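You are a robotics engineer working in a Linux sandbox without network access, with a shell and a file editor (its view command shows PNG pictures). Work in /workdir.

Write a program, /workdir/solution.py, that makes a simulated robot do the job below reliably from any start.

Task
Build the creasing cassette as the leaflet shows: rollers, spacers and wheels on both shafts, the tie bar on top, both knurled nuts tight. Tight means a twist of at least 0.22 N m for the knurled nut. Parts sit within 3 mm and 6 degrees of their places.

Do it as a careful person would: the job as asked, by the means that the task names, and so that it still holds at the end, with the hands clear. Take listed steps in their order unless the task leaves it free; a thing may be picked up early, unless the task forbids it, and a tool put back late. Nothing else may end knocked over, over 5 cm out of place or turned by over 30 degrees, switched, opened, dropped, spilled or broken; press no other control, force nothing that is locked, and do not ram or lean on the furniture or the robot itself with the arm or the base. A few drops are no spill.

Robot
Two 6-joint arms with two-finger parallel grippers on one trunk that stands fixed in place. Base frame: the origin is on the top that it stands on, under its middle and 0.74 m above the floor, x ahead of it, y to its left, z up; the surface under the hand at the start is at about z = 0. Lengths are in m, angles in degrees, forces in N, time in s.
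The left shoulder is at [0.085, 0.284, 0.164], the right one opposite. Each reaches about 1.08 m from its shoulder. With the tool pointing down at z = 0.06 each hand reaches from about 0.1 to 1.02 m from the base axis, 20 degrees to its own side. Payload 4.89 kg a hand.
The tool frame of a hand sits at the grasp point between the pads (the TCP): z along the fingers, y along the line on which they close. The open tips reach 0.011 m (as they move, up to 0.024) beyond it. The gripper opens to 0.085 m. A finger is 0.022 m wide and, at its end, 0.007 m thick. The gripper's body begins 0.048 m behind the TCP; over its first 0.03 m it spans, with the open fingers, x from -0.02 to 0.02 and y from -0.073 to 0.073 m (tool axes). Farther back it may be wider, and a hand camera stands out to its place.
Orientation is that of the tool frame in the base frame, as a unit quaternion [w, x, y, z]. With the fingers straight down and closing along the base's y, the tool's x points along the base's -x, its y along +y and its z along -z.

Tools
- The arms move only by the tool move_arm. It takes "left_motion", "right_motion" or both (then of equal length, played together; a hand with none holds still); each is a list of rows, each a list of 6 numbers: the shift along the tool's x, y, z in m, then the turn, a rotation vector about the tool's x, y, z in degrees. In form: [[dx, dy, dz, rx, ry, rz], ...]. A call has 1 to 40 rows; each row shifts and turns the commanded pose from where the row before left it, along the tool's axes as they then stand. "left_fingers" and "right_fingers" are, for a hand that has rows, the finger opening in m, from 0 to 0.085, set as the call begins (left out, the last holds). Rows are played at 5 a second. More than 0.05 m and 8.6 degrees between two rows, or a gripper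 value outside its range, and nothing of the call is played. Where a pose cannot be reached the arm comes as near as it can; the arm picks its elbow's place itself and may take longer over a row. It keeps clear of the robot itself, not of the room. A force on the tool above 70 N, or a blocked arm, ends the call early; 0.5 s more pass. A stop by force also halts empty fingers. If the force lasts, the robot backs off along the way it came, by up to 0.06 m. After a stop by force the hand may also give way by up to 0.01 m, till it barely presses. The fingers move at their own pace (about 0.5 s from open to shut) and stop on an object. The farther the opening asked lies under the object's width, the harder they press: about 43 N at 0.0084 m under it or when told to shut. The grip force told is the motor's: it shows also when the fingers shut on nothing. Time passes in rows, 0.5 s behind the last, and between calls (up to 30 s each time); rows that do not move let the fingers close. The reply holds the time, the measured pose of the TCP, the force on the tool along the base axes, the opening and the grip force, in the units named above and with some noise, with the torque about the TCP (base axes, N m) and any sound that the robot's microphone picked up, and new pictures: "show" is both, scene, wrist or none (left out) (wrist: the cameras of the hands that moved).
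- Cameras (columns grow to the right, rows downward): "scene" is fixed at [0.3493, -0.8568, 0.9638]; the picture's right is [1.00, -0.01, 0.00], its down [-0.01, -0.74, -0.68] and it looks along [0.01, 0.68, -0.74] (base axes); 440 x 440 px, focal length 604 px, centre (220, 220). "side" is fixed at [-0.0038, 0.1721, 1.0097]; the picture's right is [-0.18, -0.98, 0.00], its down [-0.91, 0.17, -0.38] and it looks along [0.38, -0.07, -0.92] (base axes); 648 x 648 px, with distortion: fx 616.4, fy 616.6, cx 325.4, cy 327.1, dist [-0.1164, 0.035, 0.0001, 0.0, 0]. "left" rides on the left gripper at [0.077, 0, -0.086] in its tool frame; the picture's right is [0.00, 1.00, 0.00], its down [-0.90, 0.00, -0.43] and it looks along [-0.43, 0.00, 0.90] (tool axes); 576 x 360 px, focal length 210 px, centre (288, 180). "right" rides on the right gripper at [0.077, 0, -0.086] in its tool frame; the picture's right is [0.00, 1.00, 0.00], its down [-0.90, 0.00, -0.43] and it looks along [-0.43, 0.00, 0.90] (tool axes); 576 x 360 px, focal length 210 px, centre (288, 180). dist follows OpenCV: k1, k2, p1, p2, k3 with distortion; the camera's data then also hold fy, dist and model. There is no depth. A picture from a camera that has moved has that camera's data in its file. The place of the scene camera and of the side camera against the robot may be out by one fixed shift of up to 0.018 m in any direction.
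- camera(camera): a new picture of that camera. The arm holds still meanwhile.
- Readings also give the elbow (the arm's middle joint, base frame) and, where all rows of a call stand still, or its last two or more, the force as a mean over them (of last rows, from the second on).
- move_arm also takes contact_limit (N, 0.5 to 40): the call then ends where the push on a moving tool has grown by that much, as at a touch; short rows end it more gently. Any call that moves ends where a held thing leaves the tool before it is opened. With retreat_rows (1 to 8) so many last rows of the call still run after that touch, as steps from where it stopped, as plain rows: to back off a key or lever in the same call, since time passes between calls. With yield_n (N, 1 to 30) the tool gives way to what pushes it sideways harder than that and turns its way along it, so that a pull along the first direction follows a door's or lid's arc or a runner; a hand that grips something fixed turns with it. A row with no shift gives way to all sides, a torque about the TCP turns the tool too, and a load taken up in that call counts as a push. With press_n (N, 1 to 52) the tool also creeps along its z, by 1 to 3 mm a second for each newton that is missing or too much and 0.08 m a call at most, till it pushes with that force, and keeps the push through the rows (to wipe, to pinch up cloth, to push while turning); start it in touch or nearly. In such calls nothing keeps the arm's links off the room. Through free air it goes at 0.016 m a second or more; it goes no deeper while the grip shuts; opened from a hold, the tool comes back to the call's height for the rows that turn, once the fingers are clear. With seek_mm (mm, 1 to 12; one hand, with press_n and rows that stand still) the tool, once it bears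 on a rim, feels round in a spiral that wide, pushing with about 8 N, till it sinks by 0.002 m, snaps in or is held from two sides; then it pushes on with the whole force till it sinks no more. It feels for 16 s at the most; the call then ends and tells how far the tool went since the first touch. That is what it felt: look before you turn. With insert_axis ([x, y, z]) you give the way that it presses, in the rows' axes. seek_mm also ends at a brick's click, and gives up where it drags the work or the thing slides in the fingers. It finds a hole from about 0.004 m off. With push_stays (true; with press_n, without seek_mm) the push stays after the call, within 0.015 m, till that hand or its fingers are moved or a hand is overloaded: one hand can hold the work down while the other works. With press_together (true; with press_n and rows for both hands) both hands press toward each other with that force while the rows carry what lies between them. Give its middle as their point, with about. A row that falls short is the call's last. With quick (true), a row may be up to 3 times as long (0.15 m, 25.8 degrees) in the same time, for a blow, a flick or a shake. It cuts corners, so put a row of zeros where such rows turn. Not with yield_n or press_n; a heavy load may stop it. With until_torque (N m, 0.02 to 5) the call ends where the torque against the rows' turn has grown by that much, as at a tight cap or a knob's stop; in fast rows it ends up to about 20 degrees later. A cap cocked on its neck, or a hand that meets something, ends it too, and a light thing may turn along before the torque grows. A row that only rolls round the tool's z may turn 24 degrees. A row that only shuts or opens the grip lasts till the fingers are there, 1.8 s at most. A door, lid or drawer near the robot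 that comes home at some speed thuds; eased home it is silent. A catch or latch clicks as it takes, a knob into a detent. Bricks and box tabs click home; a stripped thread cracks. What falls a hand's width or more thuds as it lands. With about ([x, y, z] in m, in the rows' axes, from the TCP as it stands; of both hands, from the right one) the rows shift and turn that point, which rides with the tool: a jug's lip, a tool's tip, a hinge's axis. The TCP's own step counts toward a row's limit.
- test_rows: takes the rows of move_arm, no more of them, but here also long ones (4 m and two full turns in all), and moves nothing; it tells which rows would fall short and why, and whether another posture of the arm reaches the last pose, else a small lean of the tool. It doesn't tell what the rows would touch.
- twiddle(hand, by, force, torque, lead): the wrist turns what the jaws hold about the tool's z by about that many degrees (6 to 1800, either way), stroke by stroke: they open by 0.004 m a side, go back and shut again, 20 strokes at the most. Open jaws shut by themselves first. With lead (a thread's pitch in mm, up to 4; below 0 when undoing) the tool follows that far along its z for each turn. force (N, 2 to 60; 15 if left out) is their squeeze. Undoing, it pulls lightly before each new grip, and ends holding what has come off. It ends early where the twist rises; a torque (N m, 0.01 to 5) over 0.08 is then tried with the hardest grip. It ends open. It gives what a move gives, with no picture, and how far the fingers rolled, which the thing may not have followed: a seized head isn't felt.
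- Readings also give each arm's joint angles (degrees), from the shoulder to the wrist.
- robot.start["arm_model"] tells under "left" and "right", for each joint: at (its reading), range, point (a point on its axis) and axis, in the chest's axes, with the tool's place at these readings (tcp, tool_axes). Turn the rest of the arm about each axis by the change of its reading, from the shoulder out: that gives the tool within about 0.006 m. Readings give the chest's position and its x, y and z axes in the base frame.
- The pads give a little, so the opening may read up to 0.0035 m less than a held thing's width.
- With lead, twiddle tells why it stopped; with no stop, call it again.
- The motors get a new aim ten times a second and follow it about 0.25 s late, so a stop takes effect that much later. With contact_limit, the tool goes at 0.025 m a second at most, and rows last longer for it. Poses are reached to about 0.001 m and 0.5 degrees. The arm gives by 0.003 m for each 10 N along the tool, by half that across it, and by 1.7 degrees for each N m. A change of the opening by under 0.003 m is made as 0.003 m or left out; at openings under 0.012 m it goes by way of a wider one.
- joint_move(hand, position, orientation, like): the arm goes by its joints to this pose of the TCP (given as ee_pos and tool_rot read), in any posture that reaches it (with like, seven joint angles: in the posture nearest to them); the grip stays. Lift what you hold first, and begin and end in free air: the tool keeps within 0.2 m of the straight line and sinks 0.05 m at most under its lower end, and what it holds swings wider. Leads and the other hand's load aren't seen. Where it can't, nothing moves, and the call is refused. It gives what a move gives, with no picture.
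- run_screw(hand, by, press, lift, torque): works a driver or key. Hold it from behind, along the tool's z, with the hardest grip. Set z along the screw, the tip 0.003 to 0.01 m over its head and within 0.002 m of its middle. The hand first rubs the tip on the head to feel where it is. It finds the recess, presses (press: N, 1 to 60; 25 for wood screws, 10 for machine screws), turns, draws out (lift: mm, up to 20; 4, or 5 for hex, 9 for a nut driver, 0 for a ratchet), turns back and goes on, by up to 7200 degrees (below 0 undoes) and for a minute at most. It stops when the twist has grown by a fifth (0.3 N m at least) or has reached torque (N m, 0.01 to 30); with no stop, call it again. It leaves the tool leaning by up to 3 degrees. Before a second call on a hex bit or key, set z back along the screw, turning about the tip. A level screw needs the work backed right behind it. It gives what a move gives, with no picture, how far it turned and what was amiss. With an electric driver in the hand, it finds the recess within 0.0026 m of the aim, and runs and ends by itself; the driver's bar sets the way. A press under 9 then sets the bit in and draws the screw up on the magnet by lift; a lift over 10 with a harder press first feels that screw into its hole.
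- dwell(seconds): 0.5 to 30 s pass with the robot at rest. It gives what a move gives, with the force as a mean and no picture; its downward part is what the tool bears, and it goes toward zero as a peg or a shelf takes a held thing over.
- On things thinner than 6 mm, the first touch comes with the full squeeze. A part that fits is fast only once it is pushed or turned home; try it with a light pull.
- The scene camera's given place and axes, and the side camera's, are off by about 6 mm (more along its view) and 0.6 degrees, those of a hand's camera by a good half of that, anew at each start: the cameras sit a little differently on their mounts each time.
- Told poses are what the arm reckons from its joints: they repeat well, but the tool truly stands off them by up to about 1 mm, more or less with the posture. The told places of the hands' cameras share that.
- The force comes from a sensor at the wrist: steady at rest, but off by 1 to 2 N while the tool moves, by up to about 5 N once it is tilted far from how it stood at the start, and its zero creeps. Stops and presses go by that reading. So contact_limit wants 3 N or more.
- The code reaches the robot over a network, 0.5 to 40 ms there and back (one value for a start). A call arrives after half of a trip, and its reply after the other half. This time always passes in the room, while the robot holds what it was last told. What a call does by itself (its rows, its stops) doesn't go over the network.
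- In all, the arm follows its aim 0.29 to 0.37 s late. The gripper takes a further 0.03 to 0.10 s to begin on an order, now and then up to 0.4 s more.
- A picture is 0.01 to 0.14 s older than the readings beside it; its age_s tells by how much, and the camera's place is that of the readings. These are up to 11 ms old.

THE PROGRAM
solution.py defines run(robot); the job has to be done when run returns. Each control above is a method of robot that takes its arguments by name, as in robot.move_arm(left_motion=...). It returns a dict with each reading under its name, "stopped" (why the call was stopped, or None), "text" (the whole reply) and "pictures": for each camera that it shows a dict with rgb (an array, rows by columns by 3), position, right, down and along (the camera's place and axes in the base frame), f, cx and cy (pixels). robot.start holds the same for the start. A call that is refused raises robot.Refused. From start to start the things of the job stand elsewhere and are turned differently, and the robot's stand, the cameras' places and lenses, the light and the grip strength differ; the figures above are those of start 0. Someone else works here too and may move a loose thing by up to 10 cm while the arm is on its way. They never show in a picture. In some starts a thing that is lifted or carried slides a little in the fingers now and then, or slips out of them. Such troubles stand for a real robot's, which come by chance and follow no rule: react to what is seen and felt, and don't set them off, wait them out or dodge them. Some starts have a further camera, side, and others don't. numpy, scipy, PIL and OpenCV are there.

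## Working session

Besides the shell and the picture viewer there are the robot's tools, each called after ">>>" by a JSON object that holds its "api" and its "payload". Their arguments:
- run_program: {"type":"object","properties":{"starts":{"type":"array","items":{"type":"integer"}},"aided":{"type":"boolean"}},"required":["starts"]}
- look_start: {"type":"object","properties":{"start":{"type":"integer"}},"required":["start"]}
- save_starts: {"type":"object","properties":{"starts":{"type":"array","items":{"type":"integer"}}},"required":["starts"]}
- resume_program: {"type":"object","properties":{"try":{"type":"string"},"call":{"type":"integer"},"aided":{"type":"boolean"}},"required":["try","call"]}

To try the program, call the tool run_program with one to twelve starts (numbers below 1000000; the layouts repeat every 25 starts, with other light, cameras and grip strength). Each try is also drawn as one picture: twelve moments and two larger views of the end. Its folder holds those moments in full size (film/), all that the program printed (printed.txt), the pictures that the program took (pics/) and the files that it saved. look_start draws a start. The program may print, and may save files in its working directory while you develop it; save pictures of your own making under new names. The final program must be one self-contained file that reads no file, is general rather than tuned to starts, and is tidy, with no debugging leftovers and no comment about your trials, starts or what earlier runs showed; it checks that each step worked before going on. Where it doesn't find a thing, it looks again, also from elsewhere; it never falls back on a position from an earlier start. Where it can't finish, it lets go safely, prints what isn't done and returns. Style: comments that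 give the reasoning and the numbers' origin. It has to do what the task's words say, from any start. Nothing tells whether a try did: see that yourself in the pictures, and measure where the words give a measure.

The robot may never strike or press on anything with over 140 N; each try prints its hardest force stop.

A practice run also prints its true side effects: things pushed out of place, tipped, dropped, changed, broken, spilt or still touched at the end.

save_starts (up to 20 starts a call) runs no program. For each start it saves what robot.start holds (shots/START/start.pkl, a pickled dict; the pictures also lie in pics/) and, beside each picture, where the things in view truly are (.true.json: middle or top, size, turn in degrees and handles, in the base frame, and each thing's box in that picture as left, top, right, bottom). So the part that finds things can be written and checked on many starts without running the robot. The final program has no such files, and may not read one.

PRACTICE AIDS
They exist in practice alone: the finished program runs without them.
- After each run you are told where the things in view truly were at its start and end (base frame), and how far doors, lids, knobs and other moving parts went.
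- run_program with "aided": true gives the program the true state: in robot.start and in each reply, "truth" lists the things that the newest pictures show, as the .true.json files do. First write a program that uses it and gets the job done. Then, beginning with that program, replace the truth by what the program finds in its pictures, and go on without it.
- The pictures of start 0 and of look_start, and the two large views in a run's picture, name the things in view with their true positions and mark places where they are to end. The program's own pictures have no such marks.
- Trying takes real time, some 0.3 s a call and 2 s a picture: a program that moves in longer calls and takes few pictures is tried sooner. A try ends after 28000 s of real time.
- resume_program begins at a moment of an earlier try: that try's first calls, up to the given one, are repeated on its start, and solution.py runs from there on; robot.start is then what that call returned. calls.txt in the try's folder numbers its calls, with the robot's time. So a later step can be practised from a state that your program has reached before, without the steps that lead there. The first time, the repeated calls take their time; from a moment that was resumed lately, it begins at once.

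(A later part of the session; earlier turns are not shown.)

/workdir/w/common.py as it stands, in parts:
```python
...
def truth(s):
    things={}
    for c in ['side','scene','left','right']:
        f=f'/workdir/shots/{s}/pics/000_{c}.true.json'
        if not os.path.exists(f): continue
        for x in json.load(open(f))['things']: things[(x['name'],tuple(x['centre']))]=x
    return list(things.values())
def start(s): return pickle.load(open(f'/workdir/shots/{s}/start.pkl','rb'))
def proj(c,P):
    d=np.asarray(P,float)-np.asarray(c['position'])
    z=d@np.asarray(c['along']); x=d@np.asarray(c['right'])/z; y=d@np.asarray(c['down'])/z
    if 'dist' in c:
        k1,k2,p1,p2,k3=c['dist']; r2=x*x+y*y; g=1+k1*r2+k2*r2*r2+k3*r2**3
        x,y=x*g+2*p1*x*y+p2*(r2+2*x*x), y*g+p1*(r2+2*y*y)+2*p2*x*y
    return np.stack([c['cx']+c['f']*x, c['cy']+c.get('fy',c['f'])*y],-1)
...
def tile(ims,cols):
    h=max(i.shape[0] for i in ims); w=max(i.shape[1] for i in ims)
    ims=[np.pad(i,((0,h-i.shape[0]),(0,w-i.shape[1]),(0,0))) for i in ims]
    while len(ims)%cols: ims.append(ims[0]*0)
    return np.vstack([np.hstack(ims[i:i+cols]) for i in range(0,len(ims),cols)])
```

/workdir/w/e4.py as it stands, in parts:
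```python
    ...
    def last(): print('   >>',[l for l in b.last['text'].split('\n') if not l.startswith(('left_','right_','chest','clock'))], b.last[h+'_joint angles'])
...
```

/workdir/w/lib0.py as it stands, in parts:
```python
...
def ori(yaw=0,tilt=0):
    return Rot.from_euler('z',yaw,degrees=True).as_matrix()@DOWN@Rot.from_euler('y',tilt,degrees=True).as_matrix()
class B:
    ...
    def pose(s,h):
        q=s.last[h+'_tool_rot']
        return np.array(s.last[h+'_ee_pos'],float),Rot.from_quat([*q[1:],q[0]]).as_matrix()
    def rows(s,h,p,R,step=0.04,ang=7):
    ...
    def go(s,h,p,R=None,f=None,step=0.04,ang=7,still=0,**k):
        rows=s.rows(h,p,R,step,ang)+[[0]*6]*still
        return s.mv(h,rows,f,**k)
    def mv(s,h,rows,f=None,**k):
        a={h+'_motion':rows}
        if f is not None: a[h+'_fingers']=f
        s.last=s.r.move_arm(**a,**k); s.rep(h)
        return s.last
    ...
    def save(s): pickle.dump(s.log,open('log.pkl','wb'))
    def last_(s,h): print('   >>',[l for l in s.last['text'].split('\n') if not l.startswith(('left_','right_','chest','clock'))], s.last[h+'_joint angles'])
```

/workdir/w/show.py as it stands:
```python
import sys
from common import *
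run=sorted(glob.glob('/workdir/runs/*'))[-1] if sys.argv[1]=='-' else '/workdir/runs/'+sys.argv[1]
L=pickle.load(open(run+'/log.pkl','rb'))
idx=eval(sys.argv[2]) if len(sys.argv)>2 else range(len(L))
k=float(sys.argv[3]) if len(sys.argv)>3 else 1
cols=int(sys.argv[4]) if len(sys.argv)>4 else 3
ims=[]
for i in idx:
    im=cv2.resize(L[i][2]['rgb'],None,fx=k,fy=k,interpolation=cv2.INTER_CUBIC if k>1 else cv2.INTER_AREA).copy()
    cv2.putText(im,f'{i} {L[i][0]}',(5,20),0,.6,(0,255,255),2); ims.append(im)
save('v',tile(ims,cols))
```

```bash
cd /workdir; cat > w/e6.py <<'E'
def run(robot):
    b=B(robot)
    def test(h,pts):
        keep=b.last; rows=[]
        for p,R in pts:
            rows+=b.rows(h,p,R,step=1,ang=170)
            q=Rot.from_matrix(R).as_quat()
            b.last={**b.last,h+'_ee_pos':p,h+'_tool_rot':[q[3],*q[:3]]}
        b.last=keep
        return robot.test_rows(**{h+'_motion':rows})['text']
    b.go('right',[0.42,-0.48,0.45],ori(0)); b.last_('right')
    b.go('left',[0.38,0.25,0.22],ori(0))
    import time
    for az in (-105,-60,-20,35):
      for d in (0.12,0.14,0.16,0.18,0.20,0.22,0.24,0.26):
        x,y=0.06+d*np.cos(np.radians(az)),0.42+d*np.sin(np.radians(az)); out=''
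        for tilt in (0,10,20,30,40,-10,-20,-30):
            yaw=az if tilt>=0 else (az+180)
            if tilt<0: yaw=az+178
            u=np.array([np.cos(np.radians(az)),np.sin(np.radians(az)),0])
            R=ori(yaw,tilt); p=np.array([x,y,0.025])
            mid=[0.06+0.35*np.cos(np.radians(min(az,-30)/2)),0.42+0.35*np.sin(np.radians(min(az,-30)/2)),0.22]
            t=test('left',[(mid,ori(yaw/2)),(np.array([.06,.42,.22])+0.33*u,R),(p-0.08*R[:,2],R),(p,R)])
            out+=f' {tilt}:'+('OK ' if t.startswith('every') else t.split('row ')[1][:1]+t.split(': ')[2][14:22].replace(' ','_'))
        print(az,d,out)
    b.go('left',[0.38,0.25,0.22],ori(0),still=2)
    for i in range(6):
        b.mv('left',[[0,0,0.01,0,0,0]]); b.mv('left',[[0,0,-0.01,0,0,0]])
E
cat w/lib0.py w/e6.py > solution.py
```

```text
(no output)
```

>>> {"api": "run_program", "payload": {"starts": [11]}}

```text
start 11: the program ran to its end; ended at 20 s after 271 calls; force stops 0; side effects: none; picture: runs/012_start11/film.png
truly, at the start (base frame, m): rubber pull roller middle [0.401, -0.048, 0.009], turned 91.0 degrees; long spacer middle [0.266, 0.288, 0.013], turned 2.0 degrees; ribbed creasing wheel middle [0.448, -0.161, 0.008], turned 10.0 degrees; short spacer middle [0.219, -0.235, 0.007], turned 17.0 degrees; grooved creasing wheel middle [0.173, 0.152, 0.008], turned -86.0 degrees; rubber pull roller middle [0.462, 0.451, 0.009], turned -32.0 degrees; rubber pull roller middle [0.206, 0.049, 0.009], turned 69.0 degrees; long spacer middle [0.462, 0.177, 0.013], turned 81.0 degrees; grooved creasing wheel middle [0.262, -0.349, 0.008], turned 86.0 degrees; short spacer middle [0.22, 0.384, 0.007], turned 42.0 degrees; ribbed creasing wheel middle [0.338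, 0.249, 0.008], turned -43.0 degrees; rubber pull roller middle [0.3, 0.383, 0.009], turned 98.0 degrees; tie bar middle [0.018, 0.253, 0.005], turned 60.0 degrees; knurled nut middle [0.398, -0.3, 0.008], turned 6.0 degrees; knurled nut middle [0.493, 0.014, 0.008], turned -158.0 degrees; chalk tub middle [0.63, 0.57, 0.038], turned -79.0 degrees
truly, at the end (base frame, m): rubber pull roller middle [0.401, -0.048, 0.009], turned 91.0 degrees; long spacer middle [0.266, 0.288, 0.013], turned 2.0 degrees; ribbed creasing wheel middle [0.448, -0.161, 0.008], turned 10.0 degrees; short spacer middle [0.219, -0.235, 0.007], turned 17.0 degrees; grooved creasing wheel middle [0.173, 0.152, 0.008], turned -86.0 degrees; rubber pull roller middle [0.462, 0.451, 0.009], turned -32.0 degrees; rubber pull roller middle [0.206, 0.049, 0.009], turned 69.0 degrees; long spacer middle [0.462, 0.177, 0.013], turned 81.0 degrees; grooved creasing wheel middle [0.262, -0.349, 0.008], turned 86.0 degrees; short spacer middle [0.22, 0.384, 0.007], turned 42.0 degrees; ribbed creasing wheel middle [0.338, 0.249, 0.008], turned -43.0 degrees; rubber pull roller middle [0.3, 0.383, 0.009], turned 98.0 degrees; tie bar middle [0.018, 0.253, 0.005], turned 60.0 degrees; knurled nut middle [0.398, -0.3, 0.008], turned 6.0 degrees; knurled nut middle [0.493, 0.014, 0.008], turned -158.0 degrees; leaflet middle [0.624, 0.09, 0.133], turned -90.0 degrees
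  -30:OK 
-20 0.22  0:4meet_the 10:OK  20:OK  30:OK  40:OK  -10:OK  -20:OK  -30:OK 
-20 0.24  0:4meet_the 10:OK  20:OK  30:OK  40:OK  -10:OK  -20:OK  -30:OK 
-20 0.26  0:OK  10:OK  20:OK  30:OK  40:OK  -10:OK  -20:OK  -30:OK 
35 0.12  0:3meet_the 10:3meet_the 20:3meet_the 30:4meet_the 40:OK  -10:3meet_the -20:3meet_the -30:OK 
35 0.14  0:3meet_the 10:3meet_the 20:4meet_the 30:OK  40:OK  -10:3meet_the -20:4meet_the -30:OK 
35 0.16  0:3meet_the 10:4meet_the 20:OK  30:OK  40:OK  -10:4meet_the -20:OK  -30:OK 
35 0.18  0:3meet_the 10:4meet_the 20:OK  30:OK  40:OK  -10:4meet_the -20:OK  -30:OK 
35 0.2  0:4meet_the 10:OK  20:OK  30:OK  40:OK  -10:OK  -20:OK  -30:OK 
35 0.22  0:4meet_the 10:OK  20:OK  30:OK  40:OK  -10:OK  -20:OK  -30:OK 
35 0.24  0:4meet_the 10:OK  20:OK  30:OK  40:OK  -10:OK  -20:OK  -30:OK 
35 0.26  0:OK  10:OK  20:OK  30:OK  40:OK  -10:OK  -20:OK  -30:OK 
 left t 9.0 [0.3801, 0.2499, 0.2193] [0.0, 0.0, 1.0, 0.0] F [0.2, 0.0, 0.2] T [0.01, 0.03, 0.01] gap 0.0853 0.0 stop None
 left t 9.9 [0.38, 0.2499, 0.2101] [0.0, 0.0, 1.0, 0.0] F [0.1, 0.0, 0.2] T [0.0, 0.02, 0.02] gap 0.0853 0.2 stop None
 left t 10.8 [0.3801, 0.2501, 0.2201] [0.001, 0.0, 1.0, 0.0] F [-0.4, 0.1, -0.1] T [0.0, -0.06, -0.01] gap 0.0853 0.1 stop None
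 left t 11.6 [0.3801, 0.2499, 0.2101] [0.0, 0.0, 1.0, 0.0] F [-0.2, 0.0, 0.3] T [0.0, -0.03, 0.01] gap 0.0853 0.0 stop None
 left t 12.5 [0.3798, 0.2498, 0.22] [0.001, 0.0, 1.0, 0.0] F [-0.2, 0.0, -0.3] T [0.0, -0.03, -0.01] gap 0.0853 0.0 stop None
 left t 13.4 [0.3801, 0.2499, 0.21] [0.0, 0.0, 1.0, 0.0] F [0.1, 0.2, 0.7] T [-0.02, 0.01, 0.01] gap 0.0853 0.0 stop None
 left t 14.3 [0.3797, 0.25, 0.2196] [0.001, 0.0, 1.0, 0.0] F [0.1, -0.2, -0.4] T [0.03, 0.0, -0.01] gap 0.0853 0.0 stop None
 left t 15.2 [0.38, 0.25, 0.2098] [0.0, 0.0, 1.0, 0.0] F [-0.2, 0.4, 0.4] T [-0.05, -0.03, 0.0] gap 0.0853 0.0 stop None
 left t 16.1 [0.38, 0.25, 0.2202] [0.001, 0.0, 1.0, 0.0] F [-0.2, 0.2, -0.2] T [-0.02, -0.03, -0.01] gap 0.0853 0.0 stop None
 left t 17.0 [0.3799, 0.2498, 0.2099] [0.0, 0.0, 1.0, 0.0] F [-0.2, 0.2, 0.0] T [-0.03, -0.03, 0.01] gap 0.0853 0.0 stop None
 left t 17.9 [0.3798, 0.2498, 0.2201] [0.001, 0.0, 1.0, 0.0] F [-0.4, 0.0, -0.5] T [0.0, -0.07, 0.01] gap 0.0853 0.1 stop None
 left t 18.8 [0.3799, 0.2498, 0.2102] [0.0, 0.0, 1.0, 0.0] F [-0.3, 0.3, 0.3] T [-0.04, -0.04, 0.0] gap 0.0853 0.2 stop None
 left t 19.6 [0.3797, 0.2498, 0.22] [0.001, 0.0, 1.0, 0.0] F [-0.1, -0.4, -0.7] T [0.07, -0.01, -0.01] gap 0.0853 0.1 stop None
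```

```bash
cd /workdir; cut -c1-150 runs/012_start11/printed.txt | head -36
```

```text
 right t 2.9 [0.4207, -0.4795, 0.4497] [0.0, 0.001, 1.0, 0.002] F [0.1, 0.0, -0.9] T [-0.01, 0.02, -0.01] gap 0.0853 0.0 stop None
   >> ["right joints allow a turn about the tool's z of: [200.0, -140.0]"] [-31.0, -18.0, 0.0, 89.6, 71.5, 89.9, -30.9]
 left t 5.6 [0.3799, 0.2506, 0.2194] [0.001, 0.0, 1.0, 0.001] F [0.0, 0.1, 0.0] T [-0.02, 0.01, 0.0] gap 0.0853 0.0 stop None
-105 0.12  0:3meet_the 10:3meet_the 20:2meet_the 30:2meet_the 40:2meet_the -10:2meet_the -20:2meet_the -30:2meet_the
-105 0.14  0:3meet_the 10:3meet_the 20:2meet_the 30:2meet_the 40:2meet_the -10:2meet_the -20:2meet_the -30:2meet_the
-105 0.16  0:3meet_the 10:4meet_the 20:2meet_the 30:2meet_the 40:2meet_the -10:2meet_the -20:2meet_the -30:2meet_the
-105 0.18  0:3meet_the 10:4meet_the 20:2meet_the 30:2meet_the 40:2meet_the -10:2meet_the -20:2meet_the -30:2meet_the
-105 0.2  0:4meet_the 10:OK  20:2meet_the 30:2meet_the 40:2meet_the -10:2meet_the -20:2meet_the -30:2meet_the
-105 0.22  0:4meet_the 10:OK  20:2meet_the 30:2meet_the 40:2meet_the -10:2meet_the -20:2meet_the -30:2meet_the
-105 0.24  0:4meet_the 10:OK  20:2meet_the 30:2meet_the 40:2meet_the -10:2meet_the -20:2meet_the -30:2meet_the
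-105 0.26  0:OK  10:OK  20:2meet_the 30:2meet_the 40:2meet_the -10:2meet_the -20:2meet_the -30:2meet_the
-60 0.12  0:3meet_the 10:3meet_the 20:3meet_the 30:4meet_the 40:OK  -10:3meet_the -20:3meet_the -30:OK 
-60 0.14  0:3meet_the 10:3meet_the 20:4meet_the 30:OK  40:OK  -10:3meet_the -20:4meet_the -30:OK 
-60 0.16  0:3meet_the 10:4meet_the 20:OK  30:OK  40:OK  -10:4meet_the -20:OK  -30:OK 
-60 0.18  0:3meet_the 10:4meet_the 20:OK  30:OK  40:OK  -10:4meet_the -20:OK  -30:OK 
-60 0.2  0:4meet_the 10:OK  20:OK  30:OK  40:OK  -10:OK  -20:OK  -30:OK 
-60 0.22  0:4meet_the 10:OK  20:OK  30:OK  40:OK  -10:OK  -20:OK  -30:OK 
-60 0.24  0:4meet_the 10:OK  20:OK  30:OK  40:OK  -10:OK  -20:OK  -30:OK 
-60 0.26  0:OK  10:OK  20:OK  30:OK  40:OK  -10:OK  -20:OK  -30:OK 
-20 0.12  0:3meet_the 10:3meet_the 20:3meet_the 30:4meet_the 40:OK  -10:3meet_the -20:3meet_the -30:OK 
-20 0.14  0:3meet_the 10:3meet_the 20:4meet_the 30:OK  40:OK  -10:3meet_the -20:4meet_the -30:OK 
-20 0.16  0:3meet_the 10:4meet_the 20:OK  30:OK  40:OK  -10:4meet_the -20:OK  -30:OK 
-20 0.18  0:3meet_the 10:4meet_the 20:OK  30:OK  40:OK  -10:4meet_the -20:OK  -30:OK 
-20 0.2  0:4meet_the 10:OK  20:OK  30:OK  40:OK  -10:OK  -20:OK  -30:OK 
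-20 0.22  0:4meet_the 10:OK  20:OK  30:OK  40:OK  -10:OK  -20:OK  -30:OK 
-20 0.24  0:4meet_the 10:OK  20:OK  30:OK  40:OK  -10:OK  -20:OK  -30:OK 
-20 0.26  0:OK  10:OK  20:OK  30:OK  40:OK  -10:OK  -20:OK  -30:OK 
35 0.12  0:3meet_the 10:3meet_the 20:3meet_the 30:4meet_the 40:OK  -10:3meet_the -20:3meet_the -30:OK 
35 0.14  0:3meet_the 10:3meet_the 20:4meet_the 30:OK  40:OK  -10:3meet_the -20:4meet_the -30:OK 
35 0.16  0:3meet_the 10:4meet_the 20:OK  30:OK  40:OK  -10:4meet_the -20:OK  -30:OK 
35 0.18  0:3meet_the 10:4meet_the 20:OK  30:OK  40:OK  -10:4meet_the -20:OK  -30:OK 
35 0.2  0:4meet_the 10:OK  20:OK  30:OK  40:OK  -10:OK  -20:OK  -30:OK 
35 0.22  0:4meet_the 10:OK  20:OK  30:OK  40:OK  -10:OK  -20:OK  -30:OK 
35 0.24  0:4meet_the 10:OK  20:OK  30:OK  40:OK  -10:OK  -20:OK  -30:OK 
35 0.26  0:OK  10:OK  20:OK  30:OK  40:OK  -10:OK  -20:OK  -30:OK 
 left t 9.0 [0.3801, 0.2499, 0.2193] [0.0, 0.0, 1.0, 0.0] F [0.2, 0.0, 0.2] T [0.01, 0.03, 0.01] gap 0.0853 0.0 stop None
```

```bash
cd /workdir; cat > w/e7.py <<'E'
def run(robot):
    b=B(robot)
    def pic(h,tag):
        r=robot.camera(camera=h); b.log.append((tag,h,r['pictures'][h],{k:v for k,v in b.last.items() if k not in('pictures','text','truth')}))
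    def go(h,p,yaw,tilt):
        b.last=robot.move_arm(**{h+'_motion':b.rows(h,p,ori(yaw,tilt),0.045,8)+[[0]*6]})
        if b.last['stopped'] or np.linalg.norm(b.pose(h)[0]-p)>0.003: print('SHORT',h,p,b.last['stopped'])
    go('left',[0.42,0.48,0.42],0,0)
    for h,s in (('right',1),('left',-1)):
        foot=np.array([0.06,-0.42*s])
        if h=='left': go('right',[0.42,-0.48,0.42],0,0)
        for az,r,tilt in ((15,0.50,5),(5,0.30,18),(40,0.30,18),(65,0.34,18)):
            p=foot+r*np.array([np.cos(np.radians(az)),s*np.sin(np.radians(az))])
            go(h,[*p,0.24],s*az,tilt); pic(h,'s')
        for yaw,z,tilt in ((90,0.24,10),(90,0.19,0),(0,0.19,0),(-80,0.19,0)):
            go(h,[0.376,0.09,z],s*yaw,tilt); pic(h,'b')
        go(h,[0.376,0.09,0.24],0,0)
    b.save()
E
cat w/lib0.py w/e7.py > solution.py
```

```text
(no output)
```

>>> {"api": "run_program", "payload": {"starts": [3,8,11,17,23,10]}}

```text
start 3: the program ran to its end; ended at 48 s after 36 calls; force stops 0; side effects: none; picture: runs/013_start3/film.png
truly, at the start (base frame, m): rubber pull roller middle [0.085, -0.148, 0.009], turned -18.0 degrees; long spacer middle [0.259, 0.082, 0.013], turned 82.0 degrees; ribbed creasing wheel middle [0.411, -0.34, 0.008], turned -166.0 degrees; short spacer middle [0.483, -0.29, 0.007], turned 86.0 degrees; grooved creasing wheel middle [0.216, 0.268, 0.008], turned 103.0 degrees; rubber pull roller middle [0.586, 0.33, 0.009], turned 162.0 degrees; rubber pull roller middle [0.298, -0.144, 0.009], turned -78.0 degrees; long spacer middle [0.457, 0.096, 0.013], turned 151.0 degrees; grooved creasing wheel middle [0.211, -0.075, 0.008], turned -147.0 degrees; short spacer middle [0.346, 0.463, 0.007], turned 5.0 degrees; ribbed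 creasing wheel middle [0.228, 0.147, 0.008], turned -10.0 degrees; rubber pull roller middle [0.265, 0.416, 0.009], turned -137.0 degrees; tie bar middle [0.373, 0.277, 0.005], turned -46.0 degrees; knurled nut middle [0.364, -0.105, 0.008], turned -172.0 degrees; knurled nut middle [0.121, -0.311, 0.008], turned -95.0 degrees; leaflet middle [0.605, 0.05, 0.133], turned -86.0 degrees
truly, at the end (base frame, m): rubber pull roller middle [0.085, -0.148, 0.009], turned -18.0 degrees; long spacer middle [0.259, 0.082, 0.013], turned 82.0 degrees; ribbed creasing wheel middle [0.411, -0.34, 0.008], turned -166.0 degrees; short spacer middle [0.483, -0.29, 0.007], turned 86.0 degrees; grooved creasing wheel middle [0.216, 0.268, 0.008], turned 103.0 degrees; rubber pull roller middle [0.586, 0.33, 0.009], turned 162.0 degrees; rubber pull roller middle [0.298, -0.144, 0.009], turned -78.0 degrees; long spacer middle [0.457, 0.096, 0.013], turned 151.0 degrees; grooved creasing wheel middle [0.211, -0.075, 0.008], turned -147.0 degrees; short spacer middle [0.346, 0.463, 0.007], turned 5.0 degrees; ribbed creasing wheel middle [0.228, 0.147, 0.008], turned -10.0 degrees; rubber pull roller middle [0.265, 0.416, 0.009], turned -137.0 degrees; tie bar middle [0.373, 0.277, 0.005], turned -46.0 degrees; knurled nut middle [0.364, -0.105, 0.008], turned -172.0 degrees; knurled nut middle [0.121, -0.311, 0.008], turned -95.0 degrees; leaflet middle [0.605, 0.05, 0.133], turned -86.0 degrees

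start 8: the program ran to its end; ended at 44 s after 36 calls; force stops 0; side effects: none; picture: runs/013_start8/film.png
truly, at the start (base frame, m): rubber pull roller middle [0.189, -0.294, 0.009], turned -136.0 degrees; long spacer middle [0.186, 0.308, 0.013], turned -26.0 degrees; ribbed creasing wheel middle [0.328, -0.18, 0.008], turned -45.0 degrees; short spacer middle [0.611, -0.149, 0.007], turned 180.0 degrees; grooved creasing wheel middle [0.077, 0.299, 0.008], turned -131.0 degrees; rubber pull roller middle [0.241, -0.002, 0.009], turned -5.0 degrees; rubber pull roller middle [0.281, 0.166, 0.009], turned -92.0 degrees; long spacer middle [0.242, -0.203, 0.013], turned 0.0 degrees; grooved creasing wheel middle [0.429, -0.067, 0.008], turned -127.0 degrees; short spacer middle [0.267, 0.296, 0.007], turned 35.0 degrees; ribbed creasing wheel middle [0.174, 0.169, 0.008], turned -87.0 degrees; rubber pull roller middle [0.413, 0.249, 0.009], turned -76.0 degrees; tie bar middle [0.573, 0.406, 0.005], turned -142.0 degrees; knurled nut middle [0.364, -0.341, 0.008], turned 88.0 degrees; knurled nut middle [0.338, -0.102, 0.008], turned -33.0 degrees; leaflet middle [0.608, 0.119, 0.133], turned -86.0 degrees
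truly, at the end (base frame, m): rubber pull roller middle [0.189, -0.294, 0.009], turned -136.0 degrees; long spacer middle [0.186, 0.308, 0.013], turned -26.0 degrees; ribbed creasing wheel middle [0.328, -0.18, 0.008], turned -45.0 degrees; short spacer middle [0.611, -0.149, 0.007], turned 180.0 degrees; grooved creasing wheel middle [0.077, 0.299, 0.008], turned -131.0 degrees; rubber pull roller middle [0.241, -0.002, 0.009], turned -5.0 degrees; rubber pull roller middle [0.281, 0.166, 0.009], turned -92.0 degrees; long spacer middle [0.242, -0.203, 0.013], turned 0.0 degrees; grooved creasing wheel middle [0.429, -0.067, 0.008], turned -127.0 degrees; short spacer middle [0.267, 0.296, 0.007], turned 35.0 degrees; ribbed creasing wheel middle [0.174, 0.169, 0.008], turned -87.0 degrees; rubber pull roller middle [0.413, 0.249, 0.009], turned -76.0 degrees; tie bar middle [0.573, 0.406, 0.005], turned -142.0 degrees; knurled nut middle [0.364, -0.341, 0.008], turned 88.0 degrees; knurled nut middle [0.338, -0.102, 0.008], turned -33.0 degrees; leaflet middle [0.608, 0.119, 0.133], turned -86.0 degrees

start 11: the program ran to its end; ended at 46 s after 36 calls; force stops 0; side effects: none; picture: runs/013_start11/film.png
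truly, at the start (base frame, m): rubber pull roller middle [0.401, -0.048, 0.009], turned 91.0 degrees; long spacer middle [0.266, 0.288, 0.013], turned 2.0 degrees; ribbed creasing wheel middle [0.448, -0.161, 0.008], turned 10.0 degrees; short spacer middle [0.219, -0.235, 0.007], turned 17.0 degrees; grooved creasing wheel middle [0.173, 0.152, 0.008], turned -86.0 degrees; rubber pull roller middle [0.462, 0.451, 0.009], turned -32.0 degrees; rubber pull roller middle [0.206, 0.049, 0.009], turned 69.0 degrees; long spacer middle [0.462, 0.177, 0.013], turned 81.0 degrees; grooved creasing wheel middle [0.262, -0.349, 0.008], turned 86.0 degrees; short spacer middle [0.22, 0.384, 0.007], turned 42.0 degrees; ribbed creasing wheel middle [0.338, 0.249, 0.008], turned -43.0 degrees; rubber pull roller middle [0.3, 0.383, 0.009], turned 98.0 degrees; tie bar middle [0.018, 0.253, 0.005], turned 60.0 degrees; knurled nut middle [0.398, -0.3, 0.008], turned 6.0 degrees; knurled nut middle [0.493, 0.014, 0.008], turned -158.0 degrees; chalk tub middle [0.63, 0.57, 0.038], turned -79.0 degrees
truly, at the end (base frame, m): rubber pull roller middle [0.401, -0.048, 0.009], turned 91.0 degrees; long spacer middle [0.266, 0.288, 0.013], turned 2.0 degrees; ribbed creasing wheel middle [0.448, -0.161, 0.008], turned 10.0 degrees; short spacer middle [0.219, -0.235, 0.007], turned 17.0 degrees; grooved creasing wheel middle [0.173, 0.152, 0.008], turned -86.0 degrees; rubber pull roller middle [0.462, 0.451, 0.009], turned -32.0 degrees; rubber pull roller middle [0.206, 0.049, 0.009], turned 69.0 degrees; long spacer middle [0.462, 0.177, 0.013], turned 81.0 degrees; grooved creasing wheel middle [0.262, -0.349, 0.008], turned 86.0 degrees; short spacer middle [0.22, 0.384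, 0.007], turned 42.0 degrees; ribbed creasing wheel middle [0.338, 0.249, 0.008], turned -43.0 degrees; rubber pull roller middle [0.3, 0.383, 0.009], turned 98.0 degrees; tie bar middle [0.018, 0.253, 0.005], turned 60.0 degrees; knurled nut middle [0.398, -0.3, 0.008], turned 6.0 degrees; knurled nut middle [0.493, 0.014, 0.008], turned -158.0 degrees; leaflet middle [0.624, 0.09, 0.133], turned -90.0 degrees

start 17: the program ran to its end; ended at 46 s after 36 calls; force stops 0; side effects: none; picture: runs/013_start17/film.png
truly, at the start (base frame, m): rubber pull roller middle [0.23, 0.052, 0.009], turned 34.0 degrees; long spacer middle [0.546, 0.351, 0.013], turned 130.0 degrees; ribbed creasing wheel middle [0.457, -0.194, 0.008], turned -29.0 degrees; short spacer middle [0.427, -0.087, 0.007], turned -178.0 degrees; grooved creasing wheel middle [0.332, 0.401, 0.008], turned -114.0 degrees; rubber pull roller middle [0.351, -0.076, 0.009], turned 169.0 degrees; rubber pull roller middle [0.319, -0.165, 0.009], turned 112.0 degrees; long spacer middle [0.087, -0.015, 0.013], turned 116.0 degrees; grooved creasing wheel middle [0.229, -0.269, 0.008], turned 19.0 degrees; short spacer middle [0.266, 0.232, 0.007], turned 138.0 degrees; ribbed creasing wheel middle [0.274, 0.15, 0.008], turned 117.0 degrees; rubber pull roller middle [0.374, 0.269, 0.009], turned 8.0 degrees; tie bar middle [0.414, 0.396, 0.005], turned 79.0 degrees; knurled nut middle [0.28, -0.073, 0.008], turned 83.0 degrees; knurled nut middle [0.461, 0.047, 0.008], turned -132.0 degrees; chalk tub middle [0.63, 0.57, 0.038], turned -79.0 degrees
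truly, at the end (base frame, m): rubber pull roller middle [0.23, 0.052, 0.009], turned 34.0 degrees; long spacer middle [0.546, 0.351, 0.013], turned 130.0 degrees; ribbed creasing wheel middle [0.457, -0.194, 0.008], turned -29.0 degrees; short spacer middle [0.427, -0.087, 0.007], turned -178.0 degrees; grooved creasing wheel middle [0.332, 0.401, 0.008], turned -114.0 degrees; rubber pull roller middle [0.351, -0.076, 0.009], turned 169.0 degrees; rubber pull roller middle [0.319, -0.165, 0.009], turned 112.0 degrees; long spacer middle [0.087, -0.015, 0.013], turned 116.0 degrees; grooved creasing wheel middle [0.229, -0.269, 0.008], turned 19.0 degrees; short spacer middle [0.266, 0.232, 0.007], turned 138.0 degrees; ribbed creasing wheel middle [0.274, 0.15, 0.008], turned 117.0 degrees; rubber pull roller middle [0.374, 0.269, 0.009], turned 8.0 degrees; tie bar middle [0.414, 0.396, 0.005], turned 79.0 degrees; knurled nut middle [0.28, -0.073, 0.008], turned 83.0 degrees; knurled nut middle [0.461, 0.047, 0.008], turned -132.0 degrees; leaflet middle [0.62, 0.096, 0.133], turned -91.0 degrees
SHORT right [0.42, -0.48, 0.42] None

start 23: the program ran to its end; ended at 45 s after 36 calls; force stops 0; side effects: none; picture: runs/013_start23/film.png
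truly, at the start (base frame, m): rubber pull roller middle [0.166, -0.109, 0.009], turned 56.0 degrees; long spacer middle [0.241, 0.547, 0.013], turned -177.0 degrees; ribbed creasing wheel middle [0.471, 0.069, 0.008], turned -176.0 degrees; short spacer middle [0.362, -0.178, 0.007], turned 135.0 degrees; grooved creasing wheel middle [0.325, 0.416, 0.008], turned 3.0 degrees; rubber pull roller middle [0.201, 0.207, 0.009], turned 11.0 degrees; rubber pull roller middle [0.314, -0.319, 0.009], turned 60.0 degrees; long spacer middle [0.296, -0.197, 0.013], turned -11.0 degrees; grooved creasing wheel middle [0.43, -0.046, 0.008], turned -171.0 degrees; short spacer middle [0.417, 0.212, 0.007], turned -95.0 degrees; ribbed creasing wheel middle [0.295, 0.305, 0.008], turned -166.0 degrees; rubber pull roller middle [0.29, 0.161, 0.009], turned -7.0 degrees; tie bar middle [0.179, 0.107, 0.005], turned -56.0 degrees; knurled nut middle [0.474, 0.138, 0.008], turned -3.0 degrees; knurled nut middle [0.452, -0.229, 0.008], turned -166.0 degrees; leaflet middle [0.625, 0.084, 0.133], turned -92.0 degrees
truly, at the end (base frame, m): rubber pull roller middle [0.166, -0.109, 0.009], turned 56.0 degrees; long spacer middle [0.241, 0.547, 0.013], turned -177.0 degrees; ribbed creasing wheel middle [0.471, 0.069, 0.008], turned -176.0 degrees; short spacer middle [0.362, -0.178, 0.007], turned 135.0 degrees; grooved creasing wheel middle [0.325, 0.416, 0.008], turned 3.0 degrees; rubber pull roller middle [0.201, 0.207, 0.009], turned 11.0 degrees; rubber pull roller middle [0.314, -0.319, 0.009], turned 60.0 degrees; long spacer middle [0.296, -0.197, 0.013], turned -11.0 degrees; grooved creasing wheel middle [0.43, -0.046, 0.008], turned -171.0 degrees; short spacer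 middle [0.417, 0.212, 0.007], turned -95.0 degrees; ribbed creasing wheel middle [0.295, 0.305, 0.008], turned -166.0 degrees; rubber pull roller middle [0.29, 0.161, 0.009], turned -7.0 degrees; tie bar middle [0.179, 0.107, 0.005], turned -56.0 degrees; knurled nut middle [0.474, 0.138, 0.008], turned -3.0 degrees; knurled nut middle [0.452, -0.229, 0.008], turned -166.0 degrees; leaflet middle [0.625, 0.084, 0.133], turned -92.0 degrees

start 10: the program ran to its end; ended at 45 s after 36 calls; force stops 0; side effects: none; picture: runs/013_start10/film.png
truly, at the start (base frame, m): rubber pull roller middle [0.494, -0.136, 0.009], turned -127.0 degrees; long spacer middle [0.174, 0.227, 0.013], turned -95.0 degrees; ribbed creasing wheel middle [0.168, -0.244, 0.008], turned -33.0 degrees; short spacer middle [0.42, -0.221, 0.007], turned -131.0 degrees; grooved creasing wheel middle [0.31, 0.244, 0.008], turned -46.0 degrees; rubber pull roller middle [0.416, 0.483, 0.009], turned -161.0 degrees; rubber pull roller middle [0.145, 0.1, 0.009], turned -12.0 degrees; long spacer middle [0.267, 0.077, 0.013], turned -47.0 degrees; grooved creasing wheel middle [0.31, -0.11, 0.008], turned 90.0 degrees; short spacer middle [0.198, 0.383, 0.007], turned -76.0 degrees; ribbed creasing wheel middle [0.463, 0.156, 0.008], turned 117.0 degrees; tie bar middle [0.414, 0.308, 0.005], turned 83.0 degrees; knurled nut middle [0.455, 0.023, 0.008], turned 7.0 degrees; knurled nut middle [0.279, -0.03, 0.008], turned -13.0 degrees; chalk tub middle [0.63, 0.57, 0.038], turned -79.0 degrees; leaflet middle [0.628, 0.139, 0.133], turned -90.0 degrees
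truly, at the end (base frame, m): rubber pull roller middle [0.494, -0.136, 0.009], turned -127.0 degrees; long spacer middle [0.174, 0.227, 0.013], turned -95.0 degrees; ribbed creasing wheel middle [0.168, -0.244, 0.008], turned -33.0 degrees; short spacer middle [0.42, -0.221, 0.007], turned -131.0 degrees; grooved creasing wheel middle [0.31, 0.244, 0.008], turned -46.0 degrees; rubber pull roller middle [0.416, 0.483, 0.009], turned -161.0 degrees; rubber pull roller middle [0.145, 0.1, 0.009], turned -12.0 degrees; long spacer middle [0.267, 0.077, 0.013], turned -47.0 degrees; grooved creasing wheel middle [0.31, -0.11, 0.008], turned 90.0 degrees; short spacer middle [0.198, 0.383, 0.007], turned -76.0 degrees; ribbed creasing wheel middle [0.463, 0.156, 0.008], turned 117.0 degrees; rubber pull roller middle [0.19, 0.529, 0.009], turned 95.0 degrees; tie bar middle [0.414, 0.308, 0.005], turned 83.0 degrees; knurled nut middle [0.455, 0.023, 0.008], turned 7.0 degrees; knurled nut middle [0.279, -0.03, 0.008], turned -13.0 degrees; leaflet middle [0.628, 0.139, 0.133], turned -90.0 degrees
```

```bash
cd /workdir/w; python3 show.py 013_start10 "range(16)" 0.8 4
```

```text
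(no output)
```

View /workdir/w/v.png

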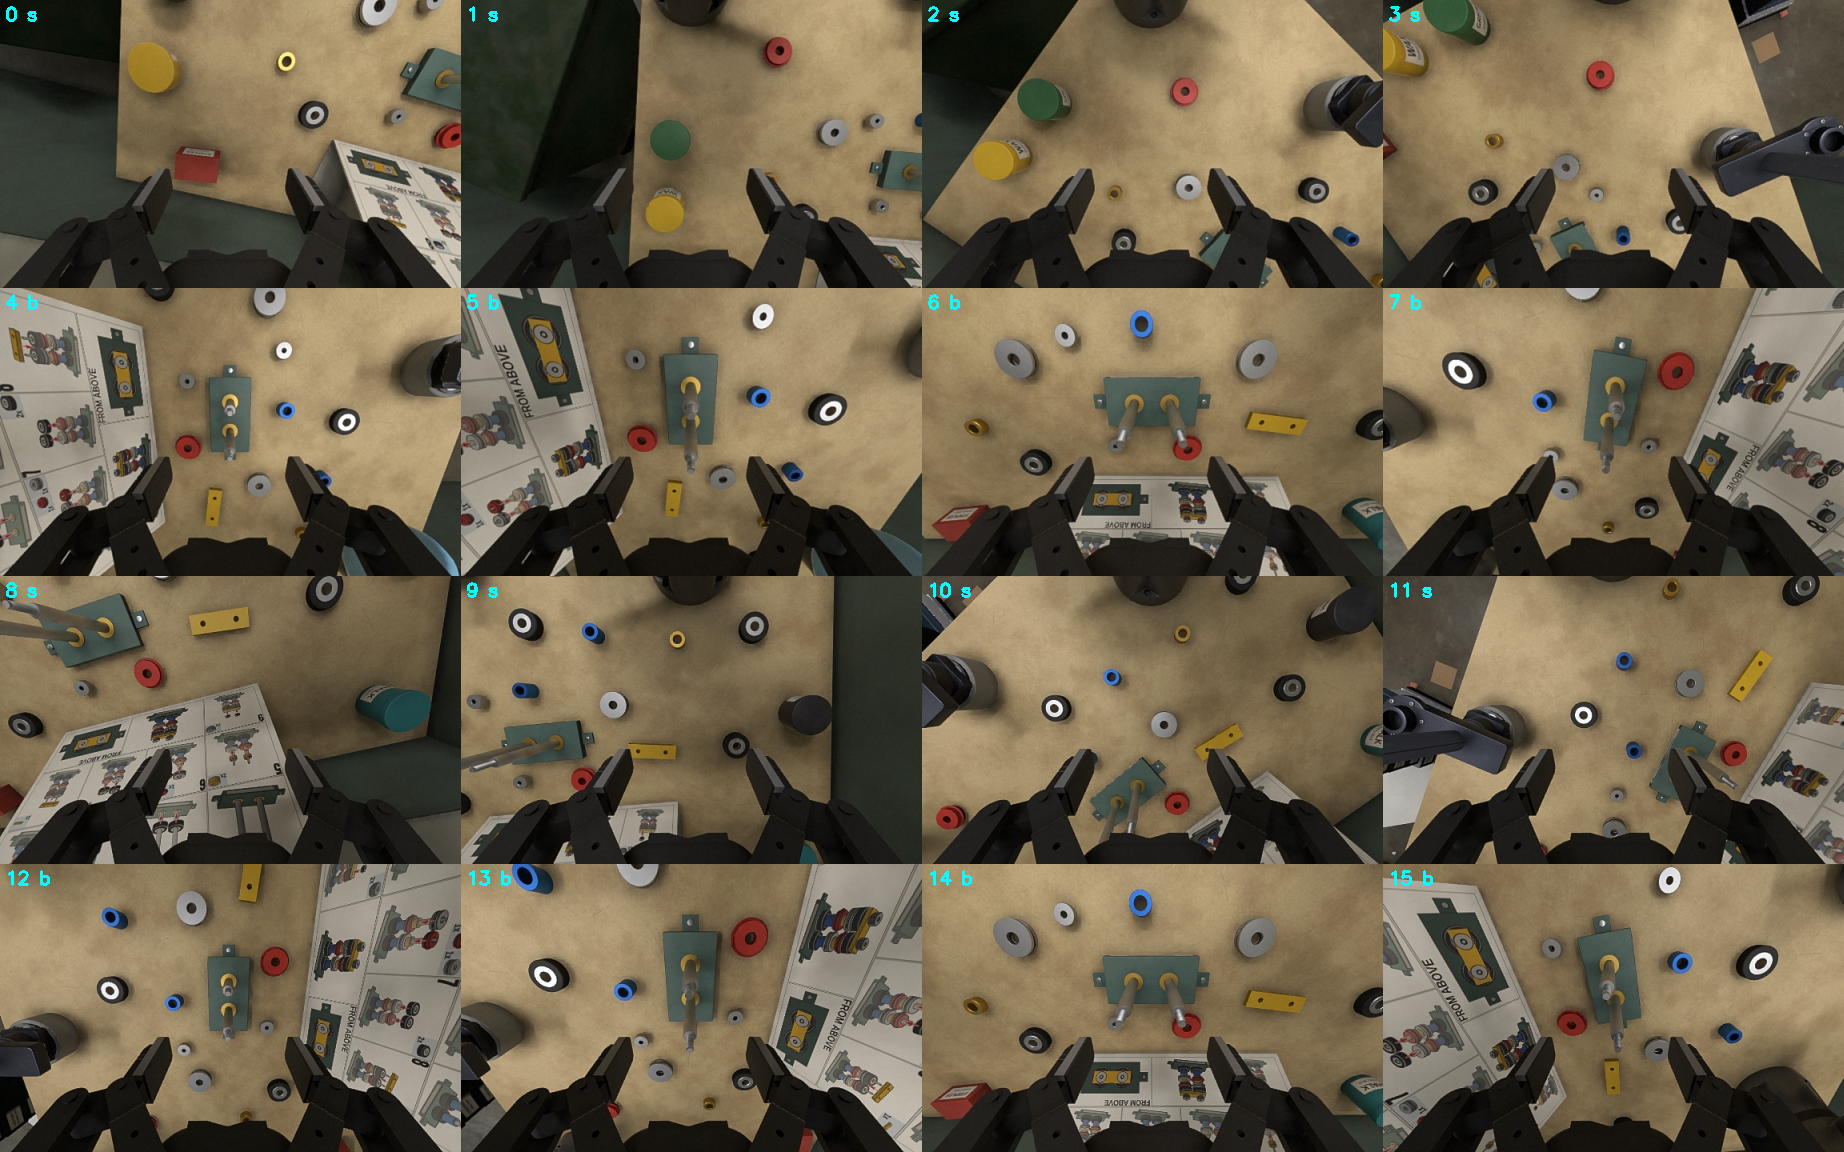

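```bash
cd /workdir
cat > w/vis0.py <<'E'
import numpy as np, cv2
from scipy.spatial.transform import Rotation as Rot
class View:
    def __init__(s,pic,mount=np.zeros(6)):
        s.pic=pic; s.img=cv2.GaussianBlur(pic['rgb'].astype(np.float32),(0,0),0.6)
        s.f=pic['f']; s.c=np.array([pic['cx'],pic['cy']])-0.5
        s.set(mount)
    def set(s,m):
        A=np.column_stack([s.pic[k] for k in('right','down','along')]); u,_,v=np.linalg.svd(A); A=u@v
        s.p=np.array(s.pic['position'])+A@m[:3]; s.A=A@Rot.from_rotvec(m[3:]).as_matrix()
    def proj(s,P):
        d=(P-s.p)@s.A
        return s.c+s.f*d[...,:2]/np.maximum(d[...,2:],1e-3)
    def back(s,uv,z):
        uv=np.asarray(uv,float); d=np.concatenate([(uv-s.c)/s.f,np.ones_like(uv[...,:1])],-1)@s.A.T
        return s.p+d*(z-s.p[2])/d[...,2:]
    def sample(s,uv,img=None):
        uv=np.asarray(uv,np.float32); sh=uv.shape[:-1]; m=uv.reshape(-1,uv.shape[-2],2) if uv.ndim>1 else uv.reshape(1,1,2)
        o=cv2.remap(s.img if img is None else img,m[...,0],m[...,1],cv2.INTER_LINEAR,borderMode=cv2.BORDER_REPLICATE)
        return o.reshape(*sh,*o.shape[2:])
def circle(x,y,z,r,n=48):
    a=np.arange(n)*2*np.pi/n
    return np.stack([x+r*np.cos(a),y+r*np.sin(a),z+0*a],-1),np.stack([-np.sin(a),np.cos(a),0*a],-1)
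def edges(v,P,T,reach):
    uv=v.proj(P); t=v.proj(P+1e-4*T)-uv; t/=np.linalg.norm(t,axis=1,keepdims=True)+1e-12
    n=np.stack([t[:,1],-t[:,0]],1); o=np.arange(-reach-1,reach+1.01,0.5)
    pr=v.sample(uv[:,None]+o[None,:,None]*n[:,None])
    g=np.linalg.norm(pr[:,2:]-pr[:,:-2],axis=2); o=o[1:-1]
    pk=(g[:,1:-1]>=g[:,:-2])&(g[:,1:-1]>=g[:,2:])
    w=np.where(pk,g[:,1:-1],0)*np.exp(-0.5*(o[1:-1]/reach)**2)
    k=w.argmax(1)+1; i=np.arange(len(k)); a,b,c=g[i,k-1],g[i,k],g[i,k+1]
    off=o[k]+0.25*np.clip((a-c)/np.minimum(a-2*b+c,-1e-6),-1,1)
    return uv+off[:,None]*n,n,np.where(w.max(1)>0,b,0)
def fit(v,model,x,reaches=(4,2.5,1.5)):
    x=np.array(x,float)
    for reach in reaches:
        q,n,g=edges(v,*model(x),reach); w0=np.clip(g/15,0,1)
        res=lambda x:((v.proj(model(x)[0])-q)*n).sum(1)
        for it in range(4):
            r=res(x); J=np.stack([(res(x+1e-5*e)-r)/1e-5 for e in np.eye(len(x))],1)
            w=w0/(1+(r/(reach/4))**2)
            x=x-np.linalg.solve((J*w[:,None]).T@J+1e-3*np.eye(len(x)),(J*w[:,None]).T@r)
    r=res(x)
    return x,np.mean(w0*(abs(r)<0.7))
E
cat > w/t1.py <<'E'
from common import *
from vis0 import *
K={'rubber pull roller':(.0265,.018),'long spacer':(.015,.026),'ribbed creasing wheel':(.0255,.016),'short spacer':(.015,.014),'grooved creasing wheel':(.0265,.016),'knurled nut':(.0142,.015)}
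S={k:[] for k in K}; crops={k:[] for k in K}
for run in sorted(glob.glob('../runs/013_*')):
    s=int(run.split('start')[1]); L=pickle.load(open(run+'/log.pkl','rb'))
    for tag,h,pic,_ in L:
        v=View(pic)
        g=np.stack(np.meshgrid(np.arange(.1,.5,.01),np.arange(-.35,.55,.01),[0.]),-1).reshape(-1,3); uv=v.proj(g)
        ok=(uv[:,0]>5)&(uv[:,0]<570)&(uv[:,1]>5)&(uv[:,1]<205)
        tab=np.median(v.sample(uv[ok]),0)
        if tag=='b' and np.isclose(_[h+'_ee_pos'][2],.24,atol=.01): print(s,h,tab.round(),end='; ')
        for t in truth(s):
            if t['name'] not in K: continue
            R,H=K[t['name']]; x,y,_z=t['centre']; u=v.proj(np.array([x,y,H]))
            if not(20<u[0]<556 and 20<u[1]<195): continue
            p,sc=fit(v,lambda p:circle(p[0],p[1],H,R),[x,y],(5,3,1.5))
            col=np.median(v.sample(v.proj(circle(*p,H,R-.004)[0])),0)
            d=np.log(col+8)-np.log(tab+8)
            S[t['name']].append([d[0]-d[1],d[2]-(d[0]+d[1])/2,d.mean(),sc,*(1000*(p-[x,y]))])
            gx,gy=np.meshgrid(np.arange(-.04,.04,.001),np.arange(-.04,.04,.001))
            crops[t['name']].append(v.sample(v.proj(np.stack([p[0]+gx,p[1]+gy,H+0*gx],-1))).astype(np.uint8))
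print()
np.set_printoptions(precision=2,suppress=True)
for k,a in S.items():
    print(k,len(a)); print(np.percentile(a,[0,3,50,97,100],axis=0).T[:4].tolist().__repr__().replace('[','\n[')[:0],*[np.percentile(np.array(a)[:,j],[0,3,50,97,100]) for j in range(4)])
rng=np.random.default_rng(0)
save('v',tile([c[i] for k,c in crops.items() for i in rng.choice(len(c),44,replace=len(c)<44)],22))
E
cd w; python3 t1.py
```

```text
10 right [162. 142. 106.]; 10 left [137. 118.  88.]; 11 right [192. 167. 119.]; 11 left [160. 148. 109.]; 17 right [158. 136. 101.]; 17 left [151. 129.  95.]; 23 right [194. 168. 115.]; 23 left [195. 169. 118.]; 3 right [188. 157. 116.]; 3 left [162. 143. 104.]; 8 right [188. 167. 132.]; 8 left [156. 145. 117.]; 
rubber pull roller 101
 [-0.15 -0.13 -0.1  -0.01  0.  ] [0.01 0.02 0.3  0.34 0.36] [-1.33 -1.26 -0.82  0.04  0.21] [0.17 0.22 0.69 1.   1.  ]
long spacer 53
 [-0.82 -0.81 -0.7  -0.34 -0.22] [0.51 0.52 1.12 1.23 1.24] [-0.92 -0.88 -0.3   0.1   0.19] [0.19 0.22 0.88 1.   1.  ]
ribbed creasing wheel 62
 [0.49 0.5  0.77 0.9  0.93] [-0.36 -0.35 -0.21 -0.02 -0.02] [-0.8  -0.75 -0.41 -0.05  0.03] [0.27 0.37 0.52 0.82 0.88]
short spacer 43
 [-0.14 -0.12  0.07  0.2   0.22] [-0.85 -0.8  -0.38  0.03  0.08] [-0.79 -0.7  -0.21  0.44  0.47] [0.2  0.26 0.75 1.   1.  ]
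grooved creasing wheel 50
 [-0.17 -0.15 -0.13 -0.11 -0.11] [0.28 0.28 0.34 0.4  0.44] [-0.25 -0.24  0.11  0.6   0.67] [0.48 0.57 0.84 1.   1.  ]
knurled nut 53
 [-0.15 -0.15 -0.12 -0.06  0.01] [0.02 0.16 0.31 0.37 0.38] [-0.31 -0.27 -0.08  0.5   0.6 ] [0.12 0.17 0.72 0.96 1.  ]
```

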